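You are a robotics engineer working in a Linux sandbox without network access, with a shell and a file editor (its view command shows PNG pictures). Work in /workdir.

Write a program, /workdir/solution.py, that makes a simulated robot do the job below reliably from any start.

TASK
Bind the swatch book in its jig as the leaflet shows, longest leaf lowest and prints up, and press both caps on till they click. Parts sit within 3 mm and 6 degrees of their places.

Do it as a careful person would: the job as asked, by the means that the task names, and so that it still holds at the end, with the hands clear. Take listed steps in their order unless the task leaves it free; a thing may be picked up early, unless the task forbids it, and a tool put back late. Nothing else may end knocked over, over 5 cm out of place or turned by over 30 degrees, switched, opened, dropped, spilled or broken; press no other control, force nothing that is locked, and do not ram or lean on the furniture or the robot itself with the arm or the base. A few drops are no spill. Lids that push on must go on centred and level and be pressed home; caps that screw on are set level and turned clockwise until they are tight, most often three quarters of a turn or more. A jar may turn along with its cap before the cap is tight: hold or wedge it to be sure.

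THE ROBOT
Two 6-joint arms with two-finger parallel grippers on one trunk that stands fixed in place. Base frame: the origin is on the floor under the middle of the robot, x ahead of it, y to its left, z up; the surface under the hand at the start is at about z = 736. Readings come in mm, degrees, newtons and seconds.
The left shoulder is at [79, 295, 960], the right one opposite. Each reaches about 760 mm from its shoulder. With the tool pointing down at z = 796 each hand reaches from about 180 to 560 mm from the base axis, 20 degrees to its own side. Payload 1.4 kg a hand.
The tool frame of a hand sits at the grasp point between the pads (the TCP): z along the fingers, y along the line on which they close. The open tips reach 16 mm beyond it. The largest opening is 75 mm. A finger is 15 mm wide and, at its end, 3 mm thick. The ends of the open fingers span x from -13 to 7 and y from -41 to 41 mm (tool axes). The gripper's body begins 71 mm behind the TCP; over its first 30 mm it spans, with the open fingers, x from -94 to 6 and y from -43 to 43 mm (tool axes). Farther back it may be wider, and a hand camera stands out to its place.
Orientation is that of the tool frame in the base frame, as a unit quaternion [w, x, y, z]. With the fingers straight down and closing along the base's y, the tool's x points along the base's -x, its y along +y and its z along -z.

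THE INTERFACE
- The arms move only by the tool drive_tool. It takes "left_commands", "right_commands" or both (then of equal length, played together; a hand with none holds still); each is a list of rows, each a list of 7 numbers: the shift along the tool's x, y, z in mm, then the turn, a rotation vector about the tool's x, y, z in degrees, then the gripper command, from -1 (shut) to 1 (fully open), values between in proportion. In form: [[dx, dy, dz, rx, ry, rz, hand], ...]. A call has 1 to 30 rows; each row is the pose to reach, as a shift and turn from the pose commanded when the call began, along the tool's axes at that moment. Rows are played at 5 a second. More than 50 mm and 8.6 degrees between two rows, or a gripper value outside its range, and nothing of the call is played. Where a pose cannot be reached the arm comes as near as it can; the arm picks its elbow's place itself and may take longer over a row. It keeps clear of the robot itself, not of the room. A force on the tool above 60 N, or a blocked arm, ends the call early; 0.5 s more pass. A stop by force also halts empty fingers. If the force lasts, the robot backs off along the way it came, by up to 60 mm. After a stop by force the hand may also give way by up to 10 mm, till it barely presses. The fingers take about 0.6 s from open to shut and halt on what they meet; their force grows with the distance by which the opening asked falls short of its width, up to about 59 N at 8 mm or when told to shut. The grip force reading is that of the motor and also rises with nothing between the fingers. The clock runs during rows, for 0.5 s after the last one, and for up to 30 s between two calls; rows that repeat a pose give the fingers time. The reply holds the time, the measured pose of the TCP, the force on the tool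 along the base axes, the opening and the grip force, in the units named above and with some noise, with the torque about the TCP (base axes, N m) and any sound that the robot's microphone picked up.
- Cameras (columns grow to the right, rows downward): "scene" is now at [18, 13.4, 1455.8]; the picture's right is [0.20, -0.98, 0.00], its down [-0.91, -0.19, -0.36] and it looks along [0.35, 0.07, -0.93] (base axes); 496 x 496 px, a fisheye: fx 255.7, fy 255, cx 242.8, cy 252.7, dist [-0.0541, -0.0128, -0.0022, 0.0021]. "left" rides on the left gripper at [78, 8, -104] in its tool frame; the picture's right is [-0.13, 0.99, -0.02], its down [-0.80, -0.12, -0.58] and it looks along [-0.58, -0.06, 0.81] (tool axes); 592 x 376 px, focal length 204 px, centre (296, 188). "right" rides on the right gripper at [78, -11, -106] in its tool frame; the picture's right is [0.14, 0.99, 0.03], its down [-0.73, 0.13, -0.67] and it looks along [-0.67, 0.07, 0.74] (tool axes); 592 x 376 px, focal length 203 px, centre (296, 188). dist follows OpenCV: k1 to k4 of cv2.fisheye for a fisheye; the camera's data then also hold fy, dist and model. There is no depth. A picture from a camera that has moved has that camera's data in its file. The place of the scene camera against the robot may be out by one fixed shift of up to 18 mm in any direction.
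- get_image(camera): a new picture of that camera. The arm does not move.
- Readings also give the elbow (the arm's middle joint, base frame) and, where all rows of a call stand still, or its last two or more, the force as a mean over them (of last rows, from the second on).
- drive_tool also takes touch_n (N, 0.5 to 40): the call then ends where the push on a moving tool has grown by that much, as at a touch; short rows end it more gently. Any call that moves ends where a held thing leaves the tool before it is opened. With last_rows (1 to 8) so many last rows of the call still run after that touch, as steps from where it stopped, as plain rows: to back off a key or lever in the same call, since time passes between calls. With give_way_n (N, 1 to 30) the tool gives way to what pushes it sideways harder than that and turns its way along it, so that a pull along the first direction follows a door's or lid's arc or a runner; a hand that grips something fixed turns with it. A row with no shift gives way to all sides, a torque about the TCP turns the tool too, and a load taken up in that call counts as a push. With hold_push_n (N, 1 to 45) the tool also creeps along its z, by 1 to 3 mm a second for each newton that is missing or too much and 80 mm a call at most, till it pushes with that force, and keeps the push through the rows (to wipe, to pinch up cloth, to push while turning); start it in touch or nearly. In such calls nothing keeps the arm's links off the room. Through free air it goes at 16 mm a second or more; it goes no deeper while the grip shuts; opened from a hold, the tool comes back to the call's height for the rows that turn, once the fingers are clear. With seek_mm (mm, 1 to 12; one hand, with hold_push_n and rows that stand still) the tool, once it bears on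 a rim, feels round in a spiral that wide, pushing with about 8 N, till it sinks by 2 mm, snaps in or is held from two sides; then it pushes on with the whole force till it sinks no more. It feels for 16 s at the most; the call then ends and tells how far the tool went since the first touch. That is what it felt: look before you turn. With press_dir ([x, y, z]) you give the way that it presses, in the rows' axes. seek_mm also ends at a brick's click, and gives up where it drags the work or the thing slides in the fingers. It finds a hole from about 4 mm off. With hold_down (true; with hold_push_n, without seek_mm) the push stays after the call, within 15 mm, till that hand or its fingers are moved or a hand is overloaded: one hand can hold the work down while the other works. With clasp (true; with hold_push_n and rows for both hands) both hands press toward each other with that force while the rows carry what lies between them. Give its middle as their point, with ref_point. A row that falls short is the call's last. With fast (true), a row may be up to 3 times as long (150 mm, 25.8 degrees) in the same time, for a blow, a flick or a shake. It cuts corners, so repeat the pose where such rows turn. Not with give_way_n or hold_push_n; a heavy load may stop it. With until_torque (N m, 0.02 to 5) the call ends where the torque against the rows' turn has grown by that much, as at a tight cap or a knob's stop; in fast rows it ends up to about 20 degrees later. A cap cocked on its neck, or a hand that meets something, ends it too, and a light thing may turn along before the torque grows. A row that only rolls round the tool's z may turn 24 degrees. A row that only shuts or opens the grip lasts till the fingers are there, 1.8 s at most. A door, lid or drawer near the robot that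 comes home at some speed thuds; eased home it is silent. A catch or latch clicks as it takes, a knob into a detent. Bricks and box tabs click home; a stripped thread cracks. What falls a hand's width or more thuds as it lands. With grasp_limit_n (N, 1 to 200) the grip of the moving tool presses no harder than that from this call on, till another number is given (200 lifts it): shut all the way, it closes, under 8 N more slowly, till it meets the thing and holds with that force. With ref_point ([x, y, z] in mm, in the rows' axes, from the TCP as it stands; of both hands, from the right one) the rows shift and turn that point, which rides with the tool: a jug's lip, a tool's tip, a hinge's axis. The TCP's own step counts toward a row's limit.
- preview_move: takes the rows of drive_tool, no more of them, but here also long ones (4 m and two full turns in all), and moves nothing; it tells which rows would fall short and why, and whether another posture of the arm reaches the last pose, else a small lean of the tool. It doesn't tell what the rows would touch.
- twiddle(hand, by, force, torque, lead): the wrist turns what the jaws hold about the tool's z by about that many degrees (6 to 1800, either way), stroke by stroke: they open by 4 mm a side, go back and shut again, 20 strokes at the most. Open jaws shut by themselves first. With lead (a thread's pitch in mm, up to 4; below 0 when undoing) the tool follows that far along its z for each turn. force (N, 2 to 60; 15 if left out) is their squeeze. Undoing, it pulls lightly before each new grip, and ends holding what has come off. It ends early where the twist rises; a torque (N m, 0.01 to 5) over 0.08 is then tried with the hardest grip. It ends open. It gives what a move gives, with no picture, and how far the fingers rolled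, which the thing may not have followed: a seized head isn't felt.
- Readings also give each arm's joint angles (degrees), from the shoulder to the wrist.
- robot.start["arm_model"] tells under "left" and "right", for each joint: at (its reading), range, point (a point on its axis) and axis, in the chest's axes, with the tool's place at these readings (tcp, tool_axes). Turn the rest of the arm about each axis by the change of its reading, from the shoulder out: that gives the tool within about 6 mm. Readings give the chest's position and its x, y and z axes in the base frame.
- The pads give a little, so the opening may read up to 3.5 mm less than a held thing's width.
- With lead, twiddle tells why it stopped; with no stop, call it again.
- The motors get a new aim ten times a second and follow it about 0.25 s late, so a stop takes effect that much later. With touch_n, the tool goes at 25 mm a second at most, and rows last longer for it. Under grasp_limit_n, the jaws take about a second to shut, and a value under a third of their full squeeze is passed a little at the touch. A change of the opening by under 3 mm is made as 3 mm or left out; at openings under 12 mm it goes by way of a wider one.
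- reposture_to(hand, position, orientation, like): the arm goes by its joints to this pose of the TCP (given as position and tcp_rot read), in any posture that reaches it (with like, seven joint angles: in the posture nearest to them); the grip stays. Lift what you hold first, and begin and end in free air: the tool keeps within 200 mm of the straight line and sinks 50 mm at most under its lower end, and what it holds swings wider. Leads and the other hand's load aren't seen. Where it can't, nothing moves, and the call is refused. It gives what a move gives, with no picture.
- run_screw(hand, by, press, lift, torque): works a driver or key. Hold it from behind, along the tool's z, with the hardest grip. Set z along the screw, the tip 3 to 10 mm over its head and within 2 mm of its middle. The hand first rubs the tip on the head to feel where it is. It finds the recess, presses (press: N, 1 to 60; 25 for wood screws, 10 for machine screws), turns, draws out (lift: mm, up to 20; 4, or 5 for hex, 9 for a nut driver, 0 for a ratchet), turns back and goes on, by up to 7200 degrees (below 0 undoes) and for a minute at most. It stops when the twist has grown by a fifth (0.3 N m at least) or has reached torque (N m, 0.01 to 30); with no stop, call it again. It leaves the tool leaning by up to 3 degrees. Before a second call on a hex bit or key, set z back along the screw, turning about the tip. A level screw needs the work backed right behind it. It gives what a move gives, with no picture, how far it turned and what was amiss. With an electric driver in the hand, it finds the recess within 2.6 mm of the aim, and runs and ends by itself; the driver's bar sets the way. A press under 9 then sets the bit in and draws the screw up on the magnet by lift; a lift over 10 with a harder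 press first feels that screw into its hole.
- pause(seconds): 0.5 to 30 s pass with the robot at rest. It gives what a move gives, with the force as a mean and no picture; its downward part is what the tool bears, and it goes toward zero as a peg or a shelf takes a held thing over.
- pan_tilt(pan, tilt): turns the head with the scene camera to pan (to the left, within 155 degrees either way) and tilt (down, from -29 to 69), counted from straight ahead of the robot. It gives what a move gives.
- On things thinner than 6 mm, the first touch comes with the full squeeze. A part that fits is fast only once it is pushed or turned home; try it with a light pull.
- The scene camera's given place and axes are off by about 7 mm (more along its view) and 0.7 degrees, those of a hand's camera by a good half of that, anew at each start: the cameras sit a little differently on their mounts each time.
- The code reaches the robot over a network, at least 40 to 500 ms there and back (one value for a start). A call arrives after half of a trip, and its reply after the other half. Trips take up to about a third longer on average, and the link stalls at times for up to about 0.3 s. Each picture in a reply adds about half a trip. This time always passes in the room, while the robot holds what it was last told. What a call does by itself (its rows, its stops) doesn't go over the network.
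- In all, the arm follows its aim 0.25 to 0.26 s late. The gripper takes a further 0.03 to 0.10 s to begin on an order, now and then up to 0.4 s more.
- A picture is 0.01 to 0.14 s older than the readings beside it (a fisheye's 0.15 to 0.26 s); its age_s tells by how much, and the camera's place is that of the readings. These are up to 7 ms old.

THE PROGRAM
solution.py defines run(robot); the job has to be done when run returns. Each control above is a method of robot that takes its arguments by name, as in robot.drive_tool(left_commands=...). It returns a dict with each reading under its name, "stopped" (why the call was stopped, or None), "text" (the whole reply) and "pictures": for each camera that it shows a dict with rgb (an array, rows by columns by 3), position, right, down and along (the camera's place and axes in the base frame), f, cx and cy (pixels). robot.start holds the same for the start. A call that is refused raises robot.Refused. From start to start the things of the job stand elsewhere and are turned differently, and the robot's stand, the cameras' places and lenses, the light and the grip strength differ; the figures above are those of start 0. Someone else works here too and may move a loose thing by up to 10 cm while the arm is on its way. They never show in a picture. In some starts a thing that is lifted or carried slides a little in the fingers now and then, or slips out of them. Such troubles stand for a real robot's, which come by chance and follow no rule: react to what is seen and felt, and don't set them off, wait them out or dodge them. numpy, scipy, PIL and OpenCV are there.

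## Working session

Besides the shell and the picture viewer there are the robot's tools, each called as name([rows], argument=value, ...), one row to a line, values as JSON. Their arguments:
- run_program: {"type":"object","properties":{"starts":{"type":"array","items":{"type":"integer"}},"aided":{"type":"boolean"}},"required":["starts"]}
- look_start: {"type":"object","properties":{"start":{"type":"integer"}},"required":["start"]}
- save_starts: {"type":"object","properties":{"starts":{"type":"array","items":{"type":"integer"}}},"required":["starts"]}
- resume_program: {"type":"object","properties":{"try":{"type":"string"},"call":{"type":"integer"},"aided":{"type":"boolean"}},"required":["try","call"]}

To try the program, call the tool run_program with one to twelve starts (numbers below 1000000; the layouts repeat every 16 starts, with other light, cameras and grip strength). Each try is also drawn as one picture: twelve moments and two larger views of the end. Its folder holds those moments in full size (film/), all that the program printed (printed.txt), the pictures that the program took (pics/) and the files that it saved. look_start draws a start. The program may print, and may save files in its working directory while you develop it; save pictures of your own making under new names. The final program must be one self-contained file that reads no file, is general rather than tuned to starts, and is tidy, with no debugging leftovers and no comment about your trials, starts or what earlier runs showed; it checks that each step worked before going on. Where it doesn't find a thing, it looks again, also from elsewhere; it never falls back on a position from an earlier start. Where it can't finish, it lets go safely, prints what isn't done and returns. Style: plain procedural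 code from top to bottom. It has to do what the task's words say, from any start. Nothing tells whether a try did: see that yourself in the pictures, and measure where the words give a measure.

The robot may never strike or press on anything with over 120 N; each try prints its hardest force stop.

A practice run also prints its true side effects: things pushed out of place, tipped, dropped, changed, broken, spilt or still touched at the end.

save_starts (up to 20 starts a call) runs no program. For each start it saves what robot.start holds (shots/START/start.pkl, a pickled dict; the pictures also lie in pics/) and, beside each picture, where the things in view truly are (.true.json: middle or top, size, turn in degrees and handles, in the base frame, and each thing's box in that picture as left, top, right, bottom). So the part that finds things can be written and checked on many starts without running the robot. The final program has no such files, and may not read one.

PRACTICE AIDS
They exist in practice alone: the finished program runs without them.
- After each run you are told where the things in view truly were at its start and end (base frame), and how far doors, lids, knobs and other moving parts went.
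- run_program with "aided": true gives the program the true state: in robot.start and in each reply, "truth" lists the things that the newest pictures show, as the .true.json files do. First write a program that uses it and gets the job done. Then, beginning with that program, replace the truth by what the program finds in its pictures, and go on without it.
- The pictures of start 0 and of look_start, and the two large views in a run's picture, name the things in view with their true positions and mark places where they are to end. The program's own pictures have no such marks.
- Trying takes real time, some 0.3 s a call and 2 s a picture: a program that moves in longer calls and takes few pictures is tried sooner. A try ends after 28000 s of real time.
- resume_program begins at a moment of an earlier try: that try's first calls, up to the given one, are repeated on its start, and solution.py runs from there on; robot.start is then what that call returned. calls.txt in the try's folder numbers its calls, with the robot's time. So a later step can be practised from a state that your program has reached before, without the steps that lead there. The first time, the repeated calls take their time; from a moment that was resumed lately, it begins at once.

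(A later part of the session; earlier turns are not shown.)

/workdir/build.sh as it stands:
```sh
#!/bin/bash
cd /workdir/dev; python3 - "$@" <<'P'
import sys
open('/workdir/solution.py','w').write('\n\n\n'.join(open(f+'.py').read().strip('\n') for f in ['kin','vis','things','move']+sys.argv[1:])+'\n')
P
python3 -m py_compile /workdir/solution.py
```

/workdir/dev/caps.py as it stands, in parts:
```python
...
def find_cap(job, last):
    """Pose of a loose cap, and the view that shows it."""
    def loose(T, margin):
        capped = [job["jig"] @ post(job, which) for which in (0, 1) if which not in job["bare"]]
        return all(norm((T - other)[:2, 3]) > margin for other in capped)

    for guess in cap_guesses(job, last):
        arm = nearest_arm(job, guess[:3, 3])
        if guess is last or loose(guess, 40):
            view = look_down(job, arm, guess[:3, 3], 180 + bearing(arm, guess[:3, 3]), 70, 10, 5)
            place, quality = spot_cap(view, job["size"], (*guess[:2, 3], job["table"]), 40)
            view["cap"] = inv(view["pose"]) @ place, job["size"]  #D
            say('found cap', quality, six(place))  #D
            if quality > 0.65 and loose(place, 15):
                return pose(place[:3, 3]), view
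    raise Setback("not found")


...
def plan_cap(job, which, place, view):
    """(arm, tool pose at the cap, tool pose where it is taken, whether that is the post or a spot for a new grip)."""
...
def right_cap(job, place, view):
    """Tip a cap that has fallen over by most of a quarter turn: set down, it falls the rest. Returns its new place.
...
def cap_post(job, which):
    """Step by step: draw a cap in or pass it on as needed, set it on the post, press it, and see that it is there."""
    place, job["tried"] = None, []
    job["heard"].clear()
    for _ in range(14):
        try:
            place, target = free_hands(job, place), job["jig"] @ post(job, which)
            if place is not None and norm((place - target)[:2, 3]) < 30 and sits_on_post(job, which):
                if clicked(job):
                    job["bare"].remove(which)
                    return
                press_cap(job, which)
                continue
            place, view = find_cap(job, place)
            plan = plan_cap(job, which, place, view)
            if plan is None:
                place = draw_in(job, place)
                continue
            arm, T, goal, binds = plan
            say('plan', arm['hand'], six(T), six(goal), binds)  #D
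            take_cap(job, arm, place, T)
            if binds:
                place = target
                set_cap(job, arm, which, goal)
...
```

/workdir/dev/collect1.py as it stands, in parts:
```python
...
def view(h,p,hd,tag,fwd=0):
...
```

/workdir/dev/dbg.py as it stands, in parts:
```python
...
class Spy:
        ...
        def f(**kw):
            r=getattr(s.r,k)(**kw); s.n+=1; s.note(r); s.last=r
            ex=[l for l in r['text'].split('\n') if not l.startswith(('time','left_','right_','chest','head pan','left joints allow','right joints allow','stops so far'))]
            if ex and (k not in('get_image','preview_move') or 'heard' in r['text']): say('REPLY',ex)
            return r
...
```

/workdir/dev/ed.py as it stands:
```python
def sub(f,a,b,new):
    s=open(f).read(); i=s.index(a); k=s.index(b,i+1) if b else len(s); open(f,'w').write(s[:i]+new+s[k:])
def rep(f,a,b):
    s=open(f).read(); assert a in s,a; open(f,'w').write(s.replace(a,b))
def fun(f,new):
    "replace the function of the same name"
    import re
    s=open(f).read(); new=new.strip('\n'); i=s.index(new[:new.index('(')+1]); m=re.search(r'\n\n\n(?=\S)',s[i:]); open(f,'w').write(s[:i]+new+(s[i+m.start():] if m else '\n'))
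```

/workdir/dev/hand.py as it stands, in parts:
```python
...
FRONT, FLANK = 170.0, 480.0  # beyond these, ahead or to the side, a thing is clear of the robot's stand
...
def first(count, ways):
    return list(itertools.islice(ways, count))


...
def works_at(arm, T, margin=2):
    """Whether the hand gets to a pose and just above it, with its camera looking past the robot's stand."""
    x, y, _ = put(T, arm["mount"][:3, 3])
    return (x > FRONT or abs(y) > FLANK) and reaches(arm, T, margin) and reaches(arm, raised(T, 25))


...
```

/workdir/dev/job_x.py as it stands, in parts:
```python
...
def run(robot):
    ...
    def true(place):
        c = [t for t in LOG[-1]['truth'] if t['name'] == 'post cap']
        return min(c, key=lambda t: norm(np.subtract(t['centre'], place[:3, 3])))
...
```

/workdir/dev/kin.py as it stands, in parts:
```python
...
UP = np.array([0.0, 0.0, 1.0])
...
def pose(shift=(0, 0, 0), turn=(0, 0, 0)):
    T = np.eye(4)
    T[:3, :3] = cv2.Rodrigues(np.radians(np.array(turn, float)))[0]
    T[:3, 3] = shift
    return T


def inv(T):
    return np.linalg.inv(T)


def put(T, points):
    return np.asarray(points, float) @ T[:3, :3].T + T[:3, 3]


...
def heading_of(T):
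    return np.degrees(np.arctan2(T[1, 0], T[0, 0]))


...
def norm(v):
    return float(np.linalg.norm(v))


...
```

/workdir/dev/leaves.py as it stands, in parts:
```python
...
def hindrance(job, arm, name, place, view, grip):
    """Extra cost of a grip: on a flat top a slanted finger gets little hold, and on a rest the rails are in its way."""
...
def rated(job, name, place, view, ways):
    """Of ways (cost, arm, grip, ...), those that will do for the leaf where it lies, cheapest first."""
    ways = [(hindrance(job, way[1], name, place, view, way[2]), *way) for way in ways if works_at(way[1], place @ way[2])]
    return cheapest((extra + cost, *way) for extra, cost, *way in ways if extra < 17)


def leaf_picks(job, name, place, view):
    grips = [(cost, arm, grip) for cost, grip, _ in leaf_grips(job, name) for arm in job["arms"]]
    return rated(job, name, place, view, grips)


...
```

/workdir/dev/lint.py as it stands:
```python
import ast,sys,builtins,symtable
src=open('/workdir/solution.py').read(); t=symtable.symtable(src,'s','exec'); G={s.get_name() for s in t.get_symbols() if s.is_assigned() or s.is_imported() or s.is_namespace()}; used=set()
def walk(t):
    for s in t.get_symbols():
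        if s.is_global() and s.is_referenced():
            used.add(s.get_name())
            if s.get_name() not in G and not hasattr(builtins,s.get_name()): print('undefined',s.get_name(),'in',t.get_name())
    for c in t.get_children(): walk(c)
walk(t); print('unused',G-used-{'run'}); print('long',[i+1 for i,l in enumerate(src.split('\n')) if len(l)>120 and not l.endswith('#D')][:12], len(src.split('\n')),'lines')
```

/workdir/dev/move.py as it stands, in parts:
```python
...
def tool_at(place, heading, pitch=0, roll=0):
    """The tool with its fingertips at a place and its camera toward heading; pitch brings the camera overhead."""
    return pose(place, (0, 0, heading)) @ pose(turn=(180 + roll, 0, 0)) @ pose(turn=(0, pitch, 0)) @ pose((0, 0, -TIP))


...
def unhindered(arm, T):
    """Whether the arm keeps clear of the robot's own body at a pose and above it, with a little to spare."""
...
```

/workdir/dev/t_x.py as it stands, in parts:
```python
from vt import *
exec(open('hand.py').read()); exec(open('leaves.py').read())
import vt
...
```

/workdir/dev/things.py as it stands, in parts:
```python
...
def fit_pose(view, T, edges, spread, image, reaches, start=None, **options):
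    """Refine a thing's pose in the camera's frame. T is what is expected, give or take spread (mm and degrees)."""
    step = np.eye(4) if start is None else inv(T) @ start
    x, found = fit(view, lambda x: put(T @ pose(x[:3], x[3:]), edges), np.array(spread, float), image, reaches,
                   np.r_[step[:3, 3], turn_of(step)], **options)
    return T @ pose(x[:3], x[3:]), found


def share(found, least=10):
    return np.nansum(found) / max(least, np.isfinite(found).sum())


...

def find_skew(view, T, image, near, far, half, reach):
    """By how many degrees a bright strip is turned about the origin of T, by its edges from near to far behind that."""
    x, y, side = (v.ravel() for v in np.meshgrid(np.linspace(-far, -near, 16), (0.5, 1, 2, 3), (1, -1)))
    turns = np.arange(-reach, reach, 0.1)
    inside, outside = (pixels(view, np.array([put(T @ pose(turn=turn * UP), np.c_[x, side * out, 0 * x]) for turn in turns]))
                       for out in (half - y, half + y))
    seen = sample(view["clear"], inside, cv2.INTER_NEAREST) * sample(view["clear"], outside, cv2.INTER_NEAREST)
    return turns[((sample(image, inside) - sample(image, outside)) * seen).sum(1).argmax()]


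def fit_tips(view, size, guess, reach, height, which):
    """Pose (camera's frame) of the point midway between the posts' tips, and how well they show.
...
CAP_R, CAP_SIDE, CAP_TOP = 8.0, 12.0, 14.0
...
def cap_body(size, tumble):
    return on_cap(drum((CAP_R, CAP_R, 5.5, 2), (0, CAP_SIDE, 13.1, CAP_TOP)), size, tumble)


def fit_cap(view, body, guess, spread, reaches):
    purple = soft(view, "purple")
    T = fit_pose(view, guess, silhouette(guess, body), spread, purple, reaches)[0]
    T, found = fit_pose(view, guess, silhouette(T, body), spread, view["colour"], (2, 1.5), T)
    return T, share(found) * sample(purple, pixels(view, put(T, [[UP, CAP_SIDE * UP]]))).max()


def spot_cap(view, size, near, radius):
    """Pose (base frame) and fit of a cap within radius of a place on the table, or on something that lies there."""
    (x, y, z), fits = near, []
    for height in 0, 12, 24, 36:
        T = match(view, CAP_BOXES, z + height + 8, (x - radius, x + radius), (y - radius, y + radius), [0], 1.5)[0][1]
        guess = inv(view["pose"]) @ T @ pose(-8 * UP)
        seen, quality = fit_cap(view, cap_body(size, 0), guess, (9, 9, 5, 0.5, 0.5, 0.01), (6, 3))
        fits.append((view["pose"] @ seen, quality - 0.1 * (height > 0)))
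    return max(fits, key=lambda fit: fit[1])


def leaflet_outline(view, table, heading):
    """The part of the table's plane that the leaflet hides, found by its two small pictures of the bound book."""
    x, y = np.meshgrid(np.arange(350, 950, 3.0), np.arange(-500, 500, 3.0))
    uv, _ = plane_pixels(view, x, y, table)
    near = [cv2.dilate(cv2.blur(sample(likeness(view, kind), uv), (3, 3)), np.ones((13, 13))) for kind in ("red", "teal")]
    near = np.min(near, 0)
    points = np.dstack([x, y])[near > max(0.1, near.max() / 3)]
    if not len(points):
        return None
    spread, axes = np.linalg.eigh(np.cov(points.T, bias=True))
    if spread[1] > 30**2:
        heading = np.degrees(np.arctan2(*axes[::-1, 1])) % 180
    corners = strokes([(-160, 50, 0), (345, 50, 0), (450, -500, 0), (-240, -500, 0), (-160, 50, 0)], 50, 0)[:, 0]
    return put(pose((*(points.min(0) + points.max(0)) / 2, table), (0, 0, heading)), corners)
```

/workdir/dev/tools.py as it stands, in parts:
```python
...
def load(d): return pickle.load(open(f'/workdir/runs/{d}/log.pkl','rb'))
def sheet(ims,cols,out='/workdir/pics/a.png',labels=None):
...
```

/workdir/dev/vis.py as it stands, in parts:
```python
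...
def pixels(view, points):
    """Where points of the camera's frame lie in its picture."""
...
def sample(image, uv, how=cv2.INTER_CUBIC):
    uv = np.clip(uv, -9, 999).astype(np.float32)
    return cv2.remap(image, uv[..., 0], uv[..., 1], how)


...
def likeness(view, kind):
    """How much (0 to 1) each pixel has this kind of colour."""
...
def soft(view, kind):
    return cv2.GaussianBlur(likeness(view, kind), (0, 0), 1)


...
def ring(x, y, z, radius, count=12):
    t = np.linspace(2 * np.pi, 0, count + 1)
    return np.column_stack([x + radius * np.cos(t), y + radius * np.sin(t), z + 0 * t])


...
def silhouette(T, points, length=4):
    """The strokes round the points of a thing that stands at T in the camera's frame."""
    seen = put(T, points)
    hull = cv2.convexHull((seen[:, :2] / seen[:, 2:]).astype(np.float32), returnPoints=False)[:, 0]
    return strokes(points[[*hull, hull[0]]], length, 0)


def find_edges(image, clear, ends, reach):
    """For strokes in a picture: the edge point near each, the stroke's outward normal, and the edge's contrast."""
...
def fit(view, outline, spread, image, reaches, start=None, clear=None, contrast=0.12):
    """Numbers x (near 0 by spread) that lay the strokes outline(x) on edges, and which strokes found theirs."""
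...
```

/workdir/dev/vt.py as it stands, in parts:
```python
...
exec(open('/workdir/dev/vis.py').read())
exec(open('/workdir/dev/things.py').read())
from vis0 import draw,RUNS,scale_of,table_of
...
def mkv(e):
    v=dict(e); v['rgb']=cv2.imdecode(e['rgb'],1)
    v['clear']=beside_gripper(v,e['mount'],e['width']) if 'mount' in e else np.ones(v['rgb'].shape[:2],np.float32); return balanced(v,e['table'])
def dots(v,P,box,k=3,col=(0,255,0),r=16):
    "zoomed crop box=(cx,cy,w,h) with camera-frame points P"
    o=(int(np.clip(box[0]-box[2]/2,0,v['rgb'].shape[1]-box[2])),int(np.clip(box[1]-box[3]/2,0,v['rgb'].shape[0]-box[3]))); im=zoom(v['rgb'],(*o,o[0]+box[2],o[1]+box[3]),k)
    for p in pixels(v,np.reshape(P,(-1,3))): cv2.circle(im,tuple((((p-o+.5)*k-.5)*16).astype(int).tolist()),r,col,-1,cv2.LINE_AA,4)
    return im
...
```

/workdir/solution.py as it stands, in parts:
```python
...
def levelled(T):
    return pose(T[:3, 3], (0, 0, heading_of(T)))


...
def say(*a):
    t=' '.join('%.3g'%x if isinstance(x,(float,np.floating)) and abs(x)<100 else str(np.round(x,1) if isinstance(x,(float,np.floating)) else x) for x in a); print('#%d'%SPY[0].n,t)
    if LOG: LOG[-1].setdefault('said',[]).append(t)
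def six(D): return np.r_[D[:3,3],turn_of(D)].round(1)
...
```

```bash
cd /workdir/dev && cat > /tmp/e.py <<'E'
from ed import *
fun('things.py','''
def fit_cap(view, body, guess, spread, reaches):
    purple = soft(view, "purple")
    T = fit_pose(view, guess, silhouette(guess, body), spread, purple, reaches)[0]
    T, found = fit_pose(view, guess, silhouette(T, body), spread, view["colour"], (2, 1.5), T)
    within = 0.65 * silhouette(T, body) + 0.35 * body.mean(0)
    return T, share(found) * np.percentile(sample(purple, pixels(view, put(T, within))), 70)
''')
rep('things.py','''def leaflet_outline(''','''def fit_tumble(view, size, place):
    """Pose (base frame), tumble and fit of a cap that may have fallen over. Upside down, it shows its dark hole."""
    fits = []
    for tumble, heading in [(0, 0)] + [(90, heading) for heading in range(0, 360, 30)]:
        body, guess = cap_body(size, tumble), inv(view["pose"]) @ place @ pose(turn=heading * UP)
        T, quality = fit_cap(view, body, guess, (5, 5, 5, 0.5, 0.5, 10), (4, 3))
        hole, face = (sample(view["colour"], pixels(view, put(T, [ring(0, 0, size * CAP_TOP, r)]))) for r in (1, 5.5))
        if not tumble and hole.mean() < 0.6 * np.median(face.mean(2)):
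            return view["pose"] @ T, 180, quality + 0.1
        ends = pixels(view, put(T, silhouette(T, body, 2)))
        edge, _, contrast = find_edges(view["colour"], view["clear"], ends, 2)
        gaps = np.where(contrast > 0.1, np.minimum(np.linalg.norm(edge - ends.mean(1), axis=1), 1.5), 1.5)
        fits.append((gaps.mean() + 0.1 * (tumble > 0), view["pose"] @ T, tumble, quality))
    view["gaps"] = fits[0][0], min(f[0] for f in fits[1:]) - 0.1  #D
    return min(fits, key=lambda fit: fit[0])[1:]


def leaflet_outline(''')
E
PYTHONPATH=$PYTHONPATH:. python3 /tmp/e.py; cat > /tmp/k5.py <<'E'
from vt import *
import time
S=pickle.load(open('/tmp/S.pkl','rb')); t0=time.time()
for i,x in enumerate(S):
    v=mkv(x['e']); T,q=spot_cap(v,x['size'],(*x['T'][:2,3],v['table']),30); P,t,q2=fit_tumble(v,x['size'],T)
    if i%8==0: print('\ntilt %d yaw %d:'%(x['tilt'],x['yaw']),end=' ')
    print('%d%s z%.0f q%.1f %s'%(t,'@%d'%heading_of(P) if t==90 else '',P[2,3]-v['table'],q2,'%.2f'%(v['gaps'][0]-v['gaps'][1]) if 'gaps' in v else ''),end=' | ')
print(time.time()-t0)
E
cat > /tmp/k6.py <<'E'
from vt import *
F=pickle.load(open('/tmp/F.pkl','rb')); d=[]; ims=[];lab=[]
for x in F:
    if 'cap' not in x['e'] or int(x['r'][:3])<30: continue
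    v=mkv(x['e']); T,s=v['cap'][:2]; old=float([s for s in v['said'] if s.startswith('found cap')][0].split()[2])
    T,q=spot_cap(v,s,(*(v['pose']@T)[:2,3],v['table']),20); P,t,q2=fit_tumble(v,s,T)
    if old>.65 and not t: d.append(np.subtract(*v['gaps']))
    if (t and q2>.65) or (old>.65)!=(q2>.65):
        ims.append(dots(v,np.zeros((1,3)),(*pixels(v,put(inv(v['pose'])@T,7*UP)),50,40),3)); lab.append('%s %d %.1f>%.1f'%(x['r'][1:3]+'_'+x['r'][9:],t,old,q2))
print(len(d),np.percentile(d,(0,50,90,97,100))); sheet(ims[:64],8,labels=lab[:64]); print(len(ims))
E
(PYTHONPATH=$PYTHONPATH:. python3 /tmp/k6.py > /tmp/k6.txt 2>&1 &  PYTHONPATH=$PYTHONPATH:. python3 /tmp/k5.py; wait; cat /tmp/k6.txt)
```

```text
tilt 0 yaw -95: 0 z-7 q1.0 -0.48 | 0 z-7 q1.0 -0.51 | 0 z-8 q1.0 -0.52 | 0 z-5 q1.0 -0.75 | 0 z-3 q1.0 -0.61 | 0 z-3 q1.0 -0.69 | 0 z-4 q1.0 -0.60 | 0 z-3 q1.0 -0.58 | 
tilt 90 yaw -39: 90@-127 z-6 q1.0 0.21 | 90@-127 z-7 q1.0 0.62 | 90@-128 z-8 q1.0 0.48 | 90@-130 z-4 q1.0 0.40 | 90@-127 z-5 q1.0 0.52 | 90@-128 z-6 q1.0 0.55 | 90@-127 z-6 q1.0 0.37 | 90@-129 z-5 q1.0 0.48 | 
tilt 86 yaw 23: 90@-74 z-9 q1.0 0.46 | 90@-72 z-10 q1.0 0.35 | 90@-75 z-9 q1.0 0.54 | 90@-74 z-5 q1.0 0.49 | 90@-76 z-6 q1.0 0.39 | 90@-75 z-8 q1.0 0.47 | 90@-74 z-7 q1.0 0.50 | 90@-75 z-6 q1.0 0.43 | 
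tilt 0 yaw 117: 0 z-6 q1.0 -0.50 | 0 z-6 q1.0 -0.50 | 0 z-6 q1.0 -0.50 | 0 z-4 q1.0 -0.62 | 0 z-4 q1.0 -0.55 | 0 z-5 q1.0 -0.57 | 0 z-4 q1.0 -0.59 | 0 z-5 q1.0 -0.57 | 
tilt 0 yaw 123: 0 z3 q1.0 -0.40 | 0 z4 q1.0 -0.45 | 0 z4 q1.0 -0.37 | 0 z1 q1.0 -0.38 | 0 z2 q1.0 -0.52 | 0 z2 q1.0 -0.53 | 0 z2 q1.0 -0.36 | 0 z1 q1.0 -0.53 | 
tilt 88 yaw -33: 90@-120 z0 q1.0 0.50 | 90@-119 z1 q1.0 0.62 | 90@-122 z0 q1.0 0.30 | 90@-121 z-1 q0.9 0.41 | 90@-120 z-0 q1.0 0.55 | 90@-120 z-1 q1.0 0.66 | 90@-121 z-4 q0.9 0.55 | 90@-120 z-3 q1.0 0.47 | 
tilt 180 yaw 13: 180 z4 q1.1  | 180 z5 q1.1  | 180 z5 q1.1  | 180 z2 q1.1  | 180 z2 q1.0  | 180 z2 q1.0  | 180 z3 q0.9  | 180 z-1 q0.9  | 
tilt 86 yaw -18: 90@80 z1 q1.0 0.56 | 90@80 z-3 q1.0 0.49 | 90@81 z3 q1.0 0.32 | 90@81 z0 q0.8 0.23 | 90@80 z2 q1.0 0.38 | 90@80 z-2 q1.0 0.41 | 90@79 z-1 q0.9 0.59 | 90@79 z-1 q1.0 0.49 | 
tilt 0 yaw -75: 0 z2 q1.0 -0.41 | 0 z2 q1.0 -0.42 | 0 z3 q1.0 -0.31 | 0 z-3 q0.9 -0.37 | 0 z0 q1.0 -0.48 | 0 z2 q1.0 -0.46 | 0 z0 q1.0 -0.47 | 0 z1 q1.0 -0.40 | 
tilt 0 yaw -131: 0 z-1 q1.0 -0.45 | 0 z-2 q1.0 -0.40 | 0 z-1 q1.0 -0.46 | 0 z-1 q1.0 -0.58 | 0 z-0 q1.0 -0.47 | 0 z1 q1.0 -0.50 | 0 z-1 q1.0 -0.52 | 0 z0 q1.0 -0.54 | 
tilt 88 yaw -39: 90@51 z1 q0.9 0.46 | 90@51 z-1 q1.0 0.38 | 90@-126 z-2 q1.0 0.42 | 90@-127 z-1 q0.9 0.19 | 90@-126 z-0 q0.9 0.35 | 90@-126 z-1 q1.0 0.43 | 90@-128 z-2 q1.0 0.56 | 90@-128 z-1 q0.9 0.70 | 
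tilt 180 yaw 0: 180 z3 q1.1  | 180 z2 q1.1  | 180 z3 q1.1  | 180 z-1 q1.0  | 180 z3 q1.1  | 180 z2 q1.1  | 180 z3 q1.1  | 180 z4 q1.0  | 
tilt 86 yaw 67: 90@-30 z0 q1.0 0.31 | 90@-30 z-4 q0.8 0.35 | 90@-32 z-1 q1.0 0.18 | 90@-31 z-0 q1.0 0.42 | 90@-29 z0 q1.0 0.38 | 90@-30 z-0 q1.0 0.47 | 90@-30 z-0 q1.0 0.25 | 90@-30 z-0 q1.0 0.40 | 
tilt 0 yaw -175: 0 z-1 q1.0 -0.41 | 0 z0 q1.0 -0.43 | 0 z1 q1.0 -0.38 | 0 z1 q1.0 -0.57 | 0 z1 q1.0 -0.44 | 0 z1 q1.0 -0.42 | 0 z-0 q1.0 -0.50 | 0 z1 q1.0 -0.21 | 30.58968687057495
120 [-0.6  -0.44 -0.16 -0.12 -0.03]
87
```

View /workdir/pics/a.png

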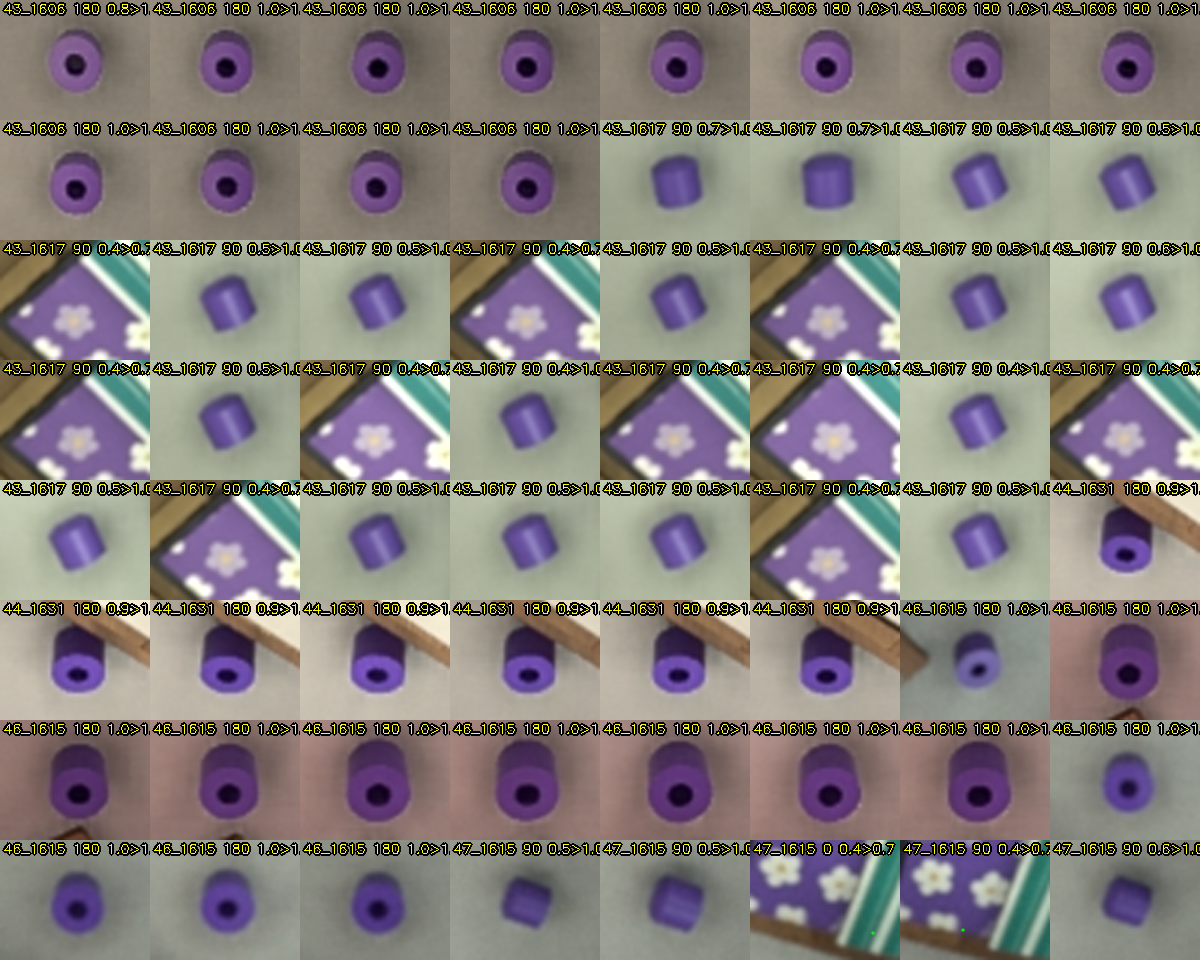

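```bash
cd /workdir/dev && cat > /tmp/k7.py <<'E'
from vt import *
F=pickle.load(open('/tmp/F.pkl','rb')); R=[]
for x in F:
    if 'cap' not in x['e'] or int(x['r'][:3])<30: continue
    v=mkv(x['e']); T,s=v['cap'][:2]
    T,q=spot_cap(v,s,(*(v['pose']@T)[:2,3],v['table']),20); P,t,q2=fit_tumble(v,s,T)
    real=any(norm(np.subtract(c['centre'],P[:3,3])[:2])<30 for c in v['truth'] or [] if c['name']=='post cap')
    body=cap_body(s,t); X=inv(v['pose'])@P; pu=soft(v,'purple'); sil=silhouette(X,body)
    f=lambda k: sample(pu,pixels(v,put(X,k*sil+(1-k)*body.mean(0))))
    R.append((real,t,q2,min(v.get('gaps',(0,))),f(.65).mean(),f(1.4).mean(),np.subtract(*v.get('gaps',(0,0)))))
R=np.array(R)
for real in 1,0:
    for t in 0,90,180:
        m=(R[:,0]==real)&(R[:,1]==t)
        if m.any(): print(real,t,m.sum(),'\n',np.percentile(R[m,2:],(0,5,50,100),axis=0))
E
PYTHONPATH=$PYTHONPATH:. python3 /tmp/k7.py
```

```text
1 0 120 
 [[ 0.86  0.06  0.96 -0.   -0.6 ]
 [ 0.91  0.08  1.   -0.   -0.55]
 [ 1.    0.11  1.   -0.   -0.44]
 [ 1.    0.31  1.    0.   -0.03]]
1 90 40 
 [[0.91 0.13 0.98 0.   0.21]
 [1.   0.13 0.98 0.   0.37]
 [1.   0.2  0.99 0.01 0.57]
 [1.   0.24 0.99 0.02 0.72]]
1 180 30 
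 [[ 0.96  0.    0.96 -0.    0.  ]
 [ 0.96  0.    0.98 -0.    0.  ]
 [ 1.1   0.    1.    0.    0.  ]
 [ 1.1   0.    1.    0.    0.  ]]
0 0 13 
 [[ 0.    0.6   0.    0.   -0.01]
 [ 0.    0.6   0.    0.   -0.01]
 [ 0.54  0.65  0.72  0.34  0.07]
 [ 0.68  1.5   0.75  0.36  0.1 ]]
0 90 46 
 [[0.   0.56 0.01 0.   0.1 ]
 [0.43 0.57 0.68 0.21 0.12]
 [0.61 0.63 0.83 0.39 0.37]
 [0.72 0.83 1.   0.55 0.52]]
0 180 3 
 [[ 0.1  0.   0.  -0.   0. ]
 [ 0.2  0.   0.1 -0.   0. ]
 [ 1.1  0.   1.   0.   0. ]
 [ 1.1  0.   1.   0.   0. ]]
```

```bash
cd /workdir/dev && cat > /tmp/e.py <<'E'
from ed import *
rep('things.py','np.percentile(sample(purple, pixels(view, put(T, within))), 70)','sample(purple, pixels(view, put(T, within))).mean()')
rep('things.py','180, quality + 0.1','180, quality')
rep('things.py','''    """Pose (base frame) and fit of a cap within radius of a place on the table, or on something that lies there."""''','''    """Pose (base frame) of what is most like a cap within radius of a place, on the table or on something there."""''')
rep('things.py','''        fits.append((view["pose"] @ seen, quality - 0.1 * (height > 0)))
    return max(fits, key=lambda fit: fit[1])''','''        fits.append((view["pose"] @ seen, quality - 0.15 * (height > 0)))
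    return max(fits, key=lambda fit: fit[1])[0]''')
rep('caps.py','''            place, quality = spot_cap(view, job["size"], (*guess[:2, 3], job["table"]), 40)
            view["cap"] = inv(view["pose"]) @ place, job["size"]  #D
            say('found cap', quality, six(place))  #D
            if quality > 0.65 and loose(place, 15):
                return pose(place[:3, 3]), view''','''            place = spot_cap(view, job["size"], (*guess[:2, 3], job["table"]), 40)
            place, job["tumble"], quality = fit_tumble(view, job["size"], place)
            view["cap"] = inv(view["pose"]) @ place, job["size"], job["tumble"]  #D
            say('found cap', quality, six(place), job["tumble"], place[2, 3] - job["table"])  #D
            if quality > 0.7 and loose(place, 15):
                return levelled(place), view''')
rep('caps.py','''    """Pose of a loose cap, and the view that shows it."""''','''    """Pose of a loose cap, and the view that shows it. Notes the cap's tumble."""''')
rep('caps.py','''            plan = plan_cap(job, which, place, view)
''','''            if job["tumble"]:
                place = right_cap(job, place, view)
                continue
            plan = plan_cap(job, which, place, view)
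''')
rep('caps.py','for _ in range(14):','for _ in range(18):')
rep('caps.py','''    """Step by step: draw a cap in or pass it on as needed, set it on the post, press it, and see that it is there."""''','''    """Step by step: right a cap, draw it in or pass it on as needed, set it on the post, press it, and see it there."""''')
E
PYTHONPATH=$PYTHONPATH:. python3 /tmp/e.py; cd ..;  ./build.sh setup hand leaves caps job; sed -i '/#D$/d' solution.py; awk 'length>120 {print NR": "$0}' solution.py
```

```text
485:     inside, outside = (pixels(view, np.array([put(T @ pose(turn=turn * UP), np.c_[x, side * out, 0 * x]) for turn in turns]))
571:     near = [cv2.dilate(cv2.blur(sample(likeness(view, kind), uv), (3, 3)), np.ones((13, 13))) for kind in ("red", "teal")]
1135:         if -slack < high < max(slack + 0.4, (extra > 1.4) * (floor + min(extra, 3))) and (abs(off[:2, 3]) < (4, 3.5)).all():
1309:         grips.append((cost, tool_at((-back, 0, -depth), turn, pitch, roll), turn == roll == 0 <= pitch + 10 and back <= 50))
1362:     ways = [(hindrance(job, way[1], name, place, view, way[2]), *way) for way in ways if works_at(way[1], place @ way[2])]
1374:     ways = first(1, ((*way, None) for way in rated(job, name, place, view, binding) if unhindered(way[1], place @ way[2])))
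1408:         T, (near, wide, distance) = place @ pose(middle, turn * UP), (*halves[::-1], 30) if turn % 180 else (*halves, 50)
1417:         picks = leaf_picks(job, name, goal, dict(view, tinted=view["wood"])) if put(goal, middle)[0] > FRONT - 25 else []
1419:             yield cost + ahead + behind, put(T, (-near, 0, -6 if resting else -3.5)) - 15 * way, heading_of(T), distance + 10
1442:     """Pick a leaf up by its long edges. Distances in pictures go by the set's size, so the first grip only gauges it."""
1667:     """Hook a cap that stands too far out with the back of the shut fingers and draw it nearer. Returns its new place."""
1714:     """Stand the held cap on the book for a moment: it is too small for its size to tell its distance from the camera."""
```

```bash
cd /workdir/dev && cat > /tmp/e.py <<'E'
from ed import *
fun('things.py','''
def find_skew(view, T, image, near, far, half, reach):
    """By how many degrees a bright strip is turned about the origin of T, by its edges from near to far behind that."""
    x, y, side = (v.ravel() for v in np.meshgrid(np.linspace(-far, -near, 16), (0.5, 1, 2, 3), (1, -1)))
    turns = np.arange(-reach, reach, 0.1)
    poses = [T @ pose(turn=turn * UP) for turn in turns]
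    inside, outside = (pixels(view, np.array([put(X, np.c_[x, side * out, 0 * x]) for X in poses]))
                       for out in (half - y, half + y))
    seen = sample(view["clear"], inside, cv2.INTER_NEAREST) * sample(view["clear"], outside, cv2.INTER_NEAREST)
    return turns[((sample(image, inside) - sample(image, outside)) * seen).sum(1).argmax()]
''')
rep('things.py','''    near = [cv2.dilate(cv2.blur(sample(likeness(view, kind), uv), (3, 3)), np.ones((13, 13))) for kind in ("red", "teal")]
    near = np.min(near, 0)
''','''    colours = [cv2.blur(sample(likeness(view, kind), uv), (3, 3)) for kind in ("red", "teal")]
    near = np.min([cv2.dilate(colour, np.ones((13, 13))) for colour in colours], 0)
''')
rep('hand.py','''        if -slack < high < max(slack + 0.4, (extra > 1.4) * (floor + min(extra, 3))) and (abs(off[:2, 3]) < (4, 3.5)).all():
''','''        highest = max(slack + 0.4, floor + min(extra, 3) if extra > 1.4 else 0)
        if -slack < high < highest and (abs(off[:2, 3]) < (4, 3.5)).all():
''')
rep('leaves.py','''        grips.append((cost, tool_at((-back, 0, -depth), turn, pitch, roll), turn == roll == 0 <= pitch + 10 and back <= 50))
''','''        sees_holes = turn == roll == 0 and pitch >= -10 and back <= 50
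        grips.append((cost, tool_at((-back, 0, -depth), turn, pitch, roll), sees_holes))
''')
rep('leaves.py','''    ways = [(hindrance(job, way[1], name, place, view, way[2]), *way) for way in ways if works_at(way[1], place @ way[2])]
''','''    ways = [(hindrance(job, arm, name, place, view, grip), cost, arm, grip, *more)
            for cost, arm, grip, *more in ways if works_at(arm, place @ grip)]
''')
rep('leaves.py','''    ways = first(1, ((*way, None) for way in rated(job, name, place, view, binding) if unhindered(way[1], place @ way[2])))
''','''    direct = rated(job, name, place, view, binding)
    ways = first(1, ((*way, None) for way in direct if unhindered(way[1], place @ way[2])))
''')
rep('leaves.py','''        T, (near, wide, distance) = place @ pose(middle, turn * UP), (*halves[::-1], 30) if turn % 180 else (*halves, 50)
''','''        T = place @ pose(middle, turn * UP)
        near, wide, distance = (*halves[::-1], 30) if turn % 180 else (*halves, 50)
''')
rep('leaves.py','''        picks = leaf_picks(job, name, goal, dict(view, tinted=view["wood"])) if put(goal, middle)[0] > FRONT - 25 else []
''','''        if put(goal, middle)[0] < FRONT - 25:
            continue
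        picks = leaf_picks(job, name, goal, dict(view, tinted=view["wood"]))
        edge = put(T, (-near, 0, -6 if resting else -3.5))
''')
rep('leaves.py','put(T, (-near, 0, -6 if resting else -3.5)) - 15 * way, heading_of(T)','edge - 15 * way, heading_of(T)')
rep('leaves.py',"Pick a leaf up by its long edges. Distances in pictures go by the set's size, so the first grip only gauges it.","Pick a leaf up by its long edges. Distances in pictures go by the set's size, which a first grip gauges.")
rep('caps.py',"Hook a cap that stands too far out with the back of the shut fingers and draw it nearer. Returns its new place.","Hook a cap that is too far out with the back of the shut fingers and draw it nearer. Returns its new place.")
rep('caps.py',"Stand the held cap on the book for a moment: it is too small for its size to tell its distance from the camera.","Stand the held cap on the book for a moment, which tells its distance from the camera better than its size.")
E
PYTHONPATH=$PYTHONPATH:. python3 /tmp/e.py; cd ..;  ./build.sh setup hand leaves caps job dbg drop1; python3 dev/lint.py
```

```text
unused set()
long [1925, 1929, 1931, 1935, 1940, 1946, 1948, 1951, 1959, 1972, 1976] 1977 lines
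```

run_program(starts=[2004,2001,2002,2003,2006,2007], aided=true)

```text
start 2004: the simulator could not run this start; take another

start 2001: the simulator could not run this start; take another

start 2002: the simulator could not run this start; take another

start 2003: the simulator could not run this start; take another

start 2006: the simulator could not run this start; take another

start 2007: the simulator could not run this start; take another
```

```bash
cd /workdir; ls runs | tail -8; df -h /workdir /tmp | tail -2; free -m; ls -la runs/051* 2>/dev/null | head -20; python3 -c "
import runpy; g=runpy.run_path('solution.py'); print('loads', callable(g['run']))"
```

```text
049_start2012
049_start2013
049_start2014
049_start2015
050_start2001
050_start2002
050_start2003
050_start2004
/dev/vda        252G   13G   69G  15% /
/dev/vda        252G   13G   69G  15% /
               total        used        free      shared  buff/cache   available
Mem:            3984         392        3245          13         603        3592
Swap:              0           0           0
loads True
```

run_program(starts=[2020,2017,2018,2019,2022,2023], aided=true)

```text
start 2020: the program ran to its end; ended at 2135 s after 951 calls; force stops 0; side effects: none; picture: runs/052_start2020/film.png
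truly, at the start (base frame, mm): floral swatch leaf middle [495.0, 236.0, 767.0], turned -95.0 degrees; striped swatch leaf middle [393.0, -297.0, 768.0], turned 93.0 degrees; spotted swatch leaf middle [590.0, 228.0, 767.0], turned -95.0 degrees; zigzag swatch leaf middle [394.0, 226.0, 767.0], turned -91.0 degrees; title cover middle [482.0, -295.0, 768.0], turned -87.0 degrees; post cap middle [417.0, -444.0, 752.0], turned 65.0 degrees; post cap middle [551.0, -132.0, 752.0], turned -157.0 degrees; short leaf rest middle [439.0, -295.0, 755.0], turned -87.0 degrees; back cover middle [488.0, -7.0, 772.0], turned -91.0 degrees; long leaf rest middle [495.0, 236.0, 755.0], turned -95.0 degrees
truly, at the end (base frame, mm): floral swatch leaf middle [491.0, -6.0, 762.0], turned -92.0 degrees; striped swatch leaf middle [492.0, 12.0, 766.0], turned -92.0 degrees; spotted swatch leaf middle [493.0, 30.0, 770.0], turned -92.0 degrees; zigzag swatch leaf middle [492.0, 48.0, 774.0], turned -94.0 degrees; title cover middle [495.0, 66.0, 778.0], turned -91.0 degrees; post cap middle [480.0, 92.0, 788.0], turned 68.0 degrees; post cap middle [509.0, 91.0, 788.0], turned -1.0 degrees; short leaf rest middle [439.0, -295.0, 755.0], turned -87.0 degrees; long leaf rest middle [494.0, 236.0, 755.0], turned -95.0 degrees

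start 2017: the program ran to its end; ended at 2091 s after 1151 calls; force stops 0; side effects: none; picture: runs/052_start2017/film.png
truly, at the start (base frame, mm): floral swatch leaf middle [445.0, 367.0, 772.0], turned -82.0 degrees; striped swatch leaf middle [531.0, -214.0, 771.0], turned 94.0 degrees; spotted swatch leaf middle [536.0, 379.0, 772.0], turned -82.0 degrees; zigzag swatch leaf middle [354.0, 354.0, 772.0], turned -82.0 degrees; title cover middle [616.0, -205.0, 771.0], turned 96.0 degrees; post cap middle [529.0, 51.0, 755.0], turned 79.0 degrees; post cap middle [348.0, -33.0, 755.0], turned -95.0 degrees; long leaf rest middle [445.0, 367.0, 759.0], turned -82.0 degrees; short leaf rest middle [574.0, -211.0, 759.0], turned -86.0 degrees
truly, at the end (base frame, mm): floral swatch leaf middle [465.0, 87.0, 761.0], turned -85.0 degrees; striped swatch leaf middle [464.0, 104.0, 765.0], turned -85.0 degrees; spotted swatch leaf middle [462.0, 120.0, 769.0], turned -85.0 degrees; zigzag swatch leaf middle [461.0, 137.0, 772.0], turned -85.0 degrees; title cover middle [459.0, 153.0, 776.0], turned -85.0 degrees; post cap middle [444.0, 175.0, 785.0], turned 18.0 degrees; post cap middle [470.0, 178.0, 785.0], turned -140.0 degrees; long leaf rest middle [445.0, 366.0, 759.0], turned -82.0 degrees

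start 2018: the program ran to its end; ended at 2381 s after 1861 calls; force stops 0; side effects: none; picture: runs/052_start2018/film.png
truly, at the start (base frame, mm): floral swatch leaf middle [289.0, 464.0, 757.0], turned -73.0 degrees; striped swatch leaf middle [372.0, -198.0, 759.0], turned 75.0 degrees; spotted swatch leaf middle [375.0, 490.0, 754.0], turned -72.0 degrees; zigzag swatch leaf middle [202.0, 438.0, 750.0], turned -75.0 degrees; title cover middle [465.0, -223.0, 759.0], turned 68.0 degrees; post cap middle [443.0, 72.0, 744.0], turned -15.0 degrees; post cap middle [281.0, 13.0, 744.0], turned 123.0 degrees; long leaf rest middle [346.0, 455.0, 746.0], turned -108.0 degrees; short leaf rest middle [417.0, -210.0, 747.0], turned -105.0 degrees; back cover middle [371.0, 123.0, 760.0], turned -83.0 degrees
truly, at the end (base frame, mm): floral swatch leaf middle [370.0, 126.0, 750.0], turned -84.0 degrees; striped swatch leaf middle [369.0, 143.0, 754.0], turned -82.0 degrees; spotted swatch leaf middle [367.0, 161.0, 758.0], turned -82.0 degrees; zigzag swatch leaf middle [364.0, 178.0, 762.0], turned -83.0 degrees; title cover middle [362.0, 196.0, 766.0], turned -82.0 degrees; post cap middle [374.0, 222.0, 776.0], turned 127.0 degrees; post cap middle [345.0, 219.0, 776.0], turned 136.0 degrees; long leaf rest middle [347.0, 455.0, 746.0], turned -109.0 degrees; short leaf rest middle [416.0, -210.0, 747.0], turned -105.0 degrees; back cover middle [371.0, 123.0, 760.0], turned -83.0 degrees

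start 2019: the program ran to its end; ended at 1452 s after 541 calls; force stops 0; side effects: none; picture: runs/052_start2019/film.png
truly, at the start (base frame, mm): floral swatch leaf middle [347.0, 452.0, 769.0], turned -90.0 degrees; striped swatch leaf middle [431.0, -168.0, 766.0], turned 96.0 degrees; spotted swatch leaf middle [441.0, 451.0, 769.0], turned -90.0 degrees; zigzag swatch leaf middle [255.0, 456.0, 769.0], turned -112.0 degrees; title cover middle [508.0, -179.0, 766.0], turned 77.0 degrees; post cap middle [336.0, -68.0, 752.0], turned -131.0 degrees; post cap middle [501.0, -87.0, 752.0], turned 106.0 degrees; long leaf rest middle [347.0, 452.0, 756.0], turned -90.0 degrees; back cover middle [415.0, 135.0, 768.0], turned -83.0 degrees; short leaf rest middle [466.0, -172.0, 755.0], turned -103.0 degrees; leaflet middle [748.0, 136.0, 883.0], turned -84.0 degrees
truly, at the end (base frame, mm): floral swatch leaf middle [395.0, 221.0, 785.0], turned -86.0 degrees; striped swatch leaf middle [431.0, -168.0, 766.0], turned 96.0 degrees; spotted swatch leaf middle [441.0, 451.0, 769.0], turned -90.0 degrees; zigzag swatch leaf middle [255.0, 456.0, 769.0], turned -112.0 degrees; title cover middle [508.0, -179.0, 766.0], turned 77.0 degrees; long leaf rest middle [347.0, 452.0, 756.0], turned -90.0 degrees

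start 2022: the program ran to its end; ended at 2264 s after 1084 calls; force stops 0; side effects: none; picture: runs/052_start2022/film.png
truly, at the start (base frame, mm): floral swatch leaf middle [433.0, 346.0, 755.0], turned -106.0 degrees; striped swatch leaf middle [360.0, -192.0, 755.0], turned 97.0 degrees; spotted swatch leaf middle [519.0, 321.0, 755.0], turned -106.0 degrees; zigzag swatch leaf middle [336.0, 392.0, 755.0], turned -121.0 degrees; title cover middle [471.0, -172.0, 755.0], turned -88.0 degrees; post cap middle [398.0, -63.0, 741.0], turned -162.0 degrees; long leaf rest middle [433.0, 346.0, 743.0], turned -106.0 degrees; short leaf rest middle [423.0, -173.0, 743.0], turned -85.0 degrees
truly, at the end (base frame, mm): floral swatch leaf middle [450.0, 69.0, 747.0], turned -85.0 degrees; striped swatch leaf middle [449.0, 86.0, 751.0], turned -85.0 degrees; spotted swatch leaf middle [447.0, 104.0, 755.0], turned -85.0 degrees; zigzag swatch leaf middle [445.0, 121.0, 759.0], turned -85.0 degrees; title cover middle [444.0, 138.0, 763.0], turned -85.0 degrees; post cap middle [428.0, 161.0, 772.0], turned 28.0 degrees; post cap middle [455.0, 164.0, 772.0], turned -57.0 degrees; long leaf rest middle [434.0, 347.0, 743.0], turned -105.0 degrees; short leaf rest middle [423.0, -173.0, 743.0], turned -85.0 degrees

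start 2023: the program ran to its end; ended at 603 s after 367 calls; force stops 0; side effects: none; picture: runs/052_start2023/film.png
truly, at the start (base frame, mm): floral swatch leaf middle [390.0, 205.0, 753.0], turned -84.0 degrees; striped swatch leaf middle [365.0, -394.0, 754.0], turned 124.0 degrees; spotted swatch leaf middle [476.0, 214.0, 753.0], turned -84.0 degrees; zigzag swatch leaf middle [327.0, 161.0, 753.0], turned -75.0 degrees; title cover middle [451.0, -346.0, 754.0], turned 125.0 degrees; post cap middle [361.0, -201.0, 739.0], turned -78.0 degrees; post cap middle [610.0, -286.0, 739.0], turned 99.0 degrees; short leaf rest middle [414.0, -375.0, 742.0], turned -54.0 degrees; long leaf rest middle [408.0, 185.0, 741.0], turned -74.0 degrees
truly, at the end (base frame, mm): floral swatch leaf middle [436.0, -63.0, 745.0], turned -84.0 degrees; striped swatch leaf middle [390.0, -103.0, 742.0], turned -87.0 degrees; spotted swatch leaf middle [476.0, 214.0, 753.0], turned -84.0 degrees; zigzag swatch leaf middle [327.0, 161.0, 753.0], turned -75.0 degrees; title cover middle [455.0, -342.0, 754.0], turned 125.0 degrees; post cap middle [610.0, -286.0, 739.0], turned 99.0 degrees; short leaf rest middle [418.0, -371.0, 742.0], turned -54.0 degrees; long leaf rest middle [408.0, 185.0, 741.0], turned -74.0 degrees
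```

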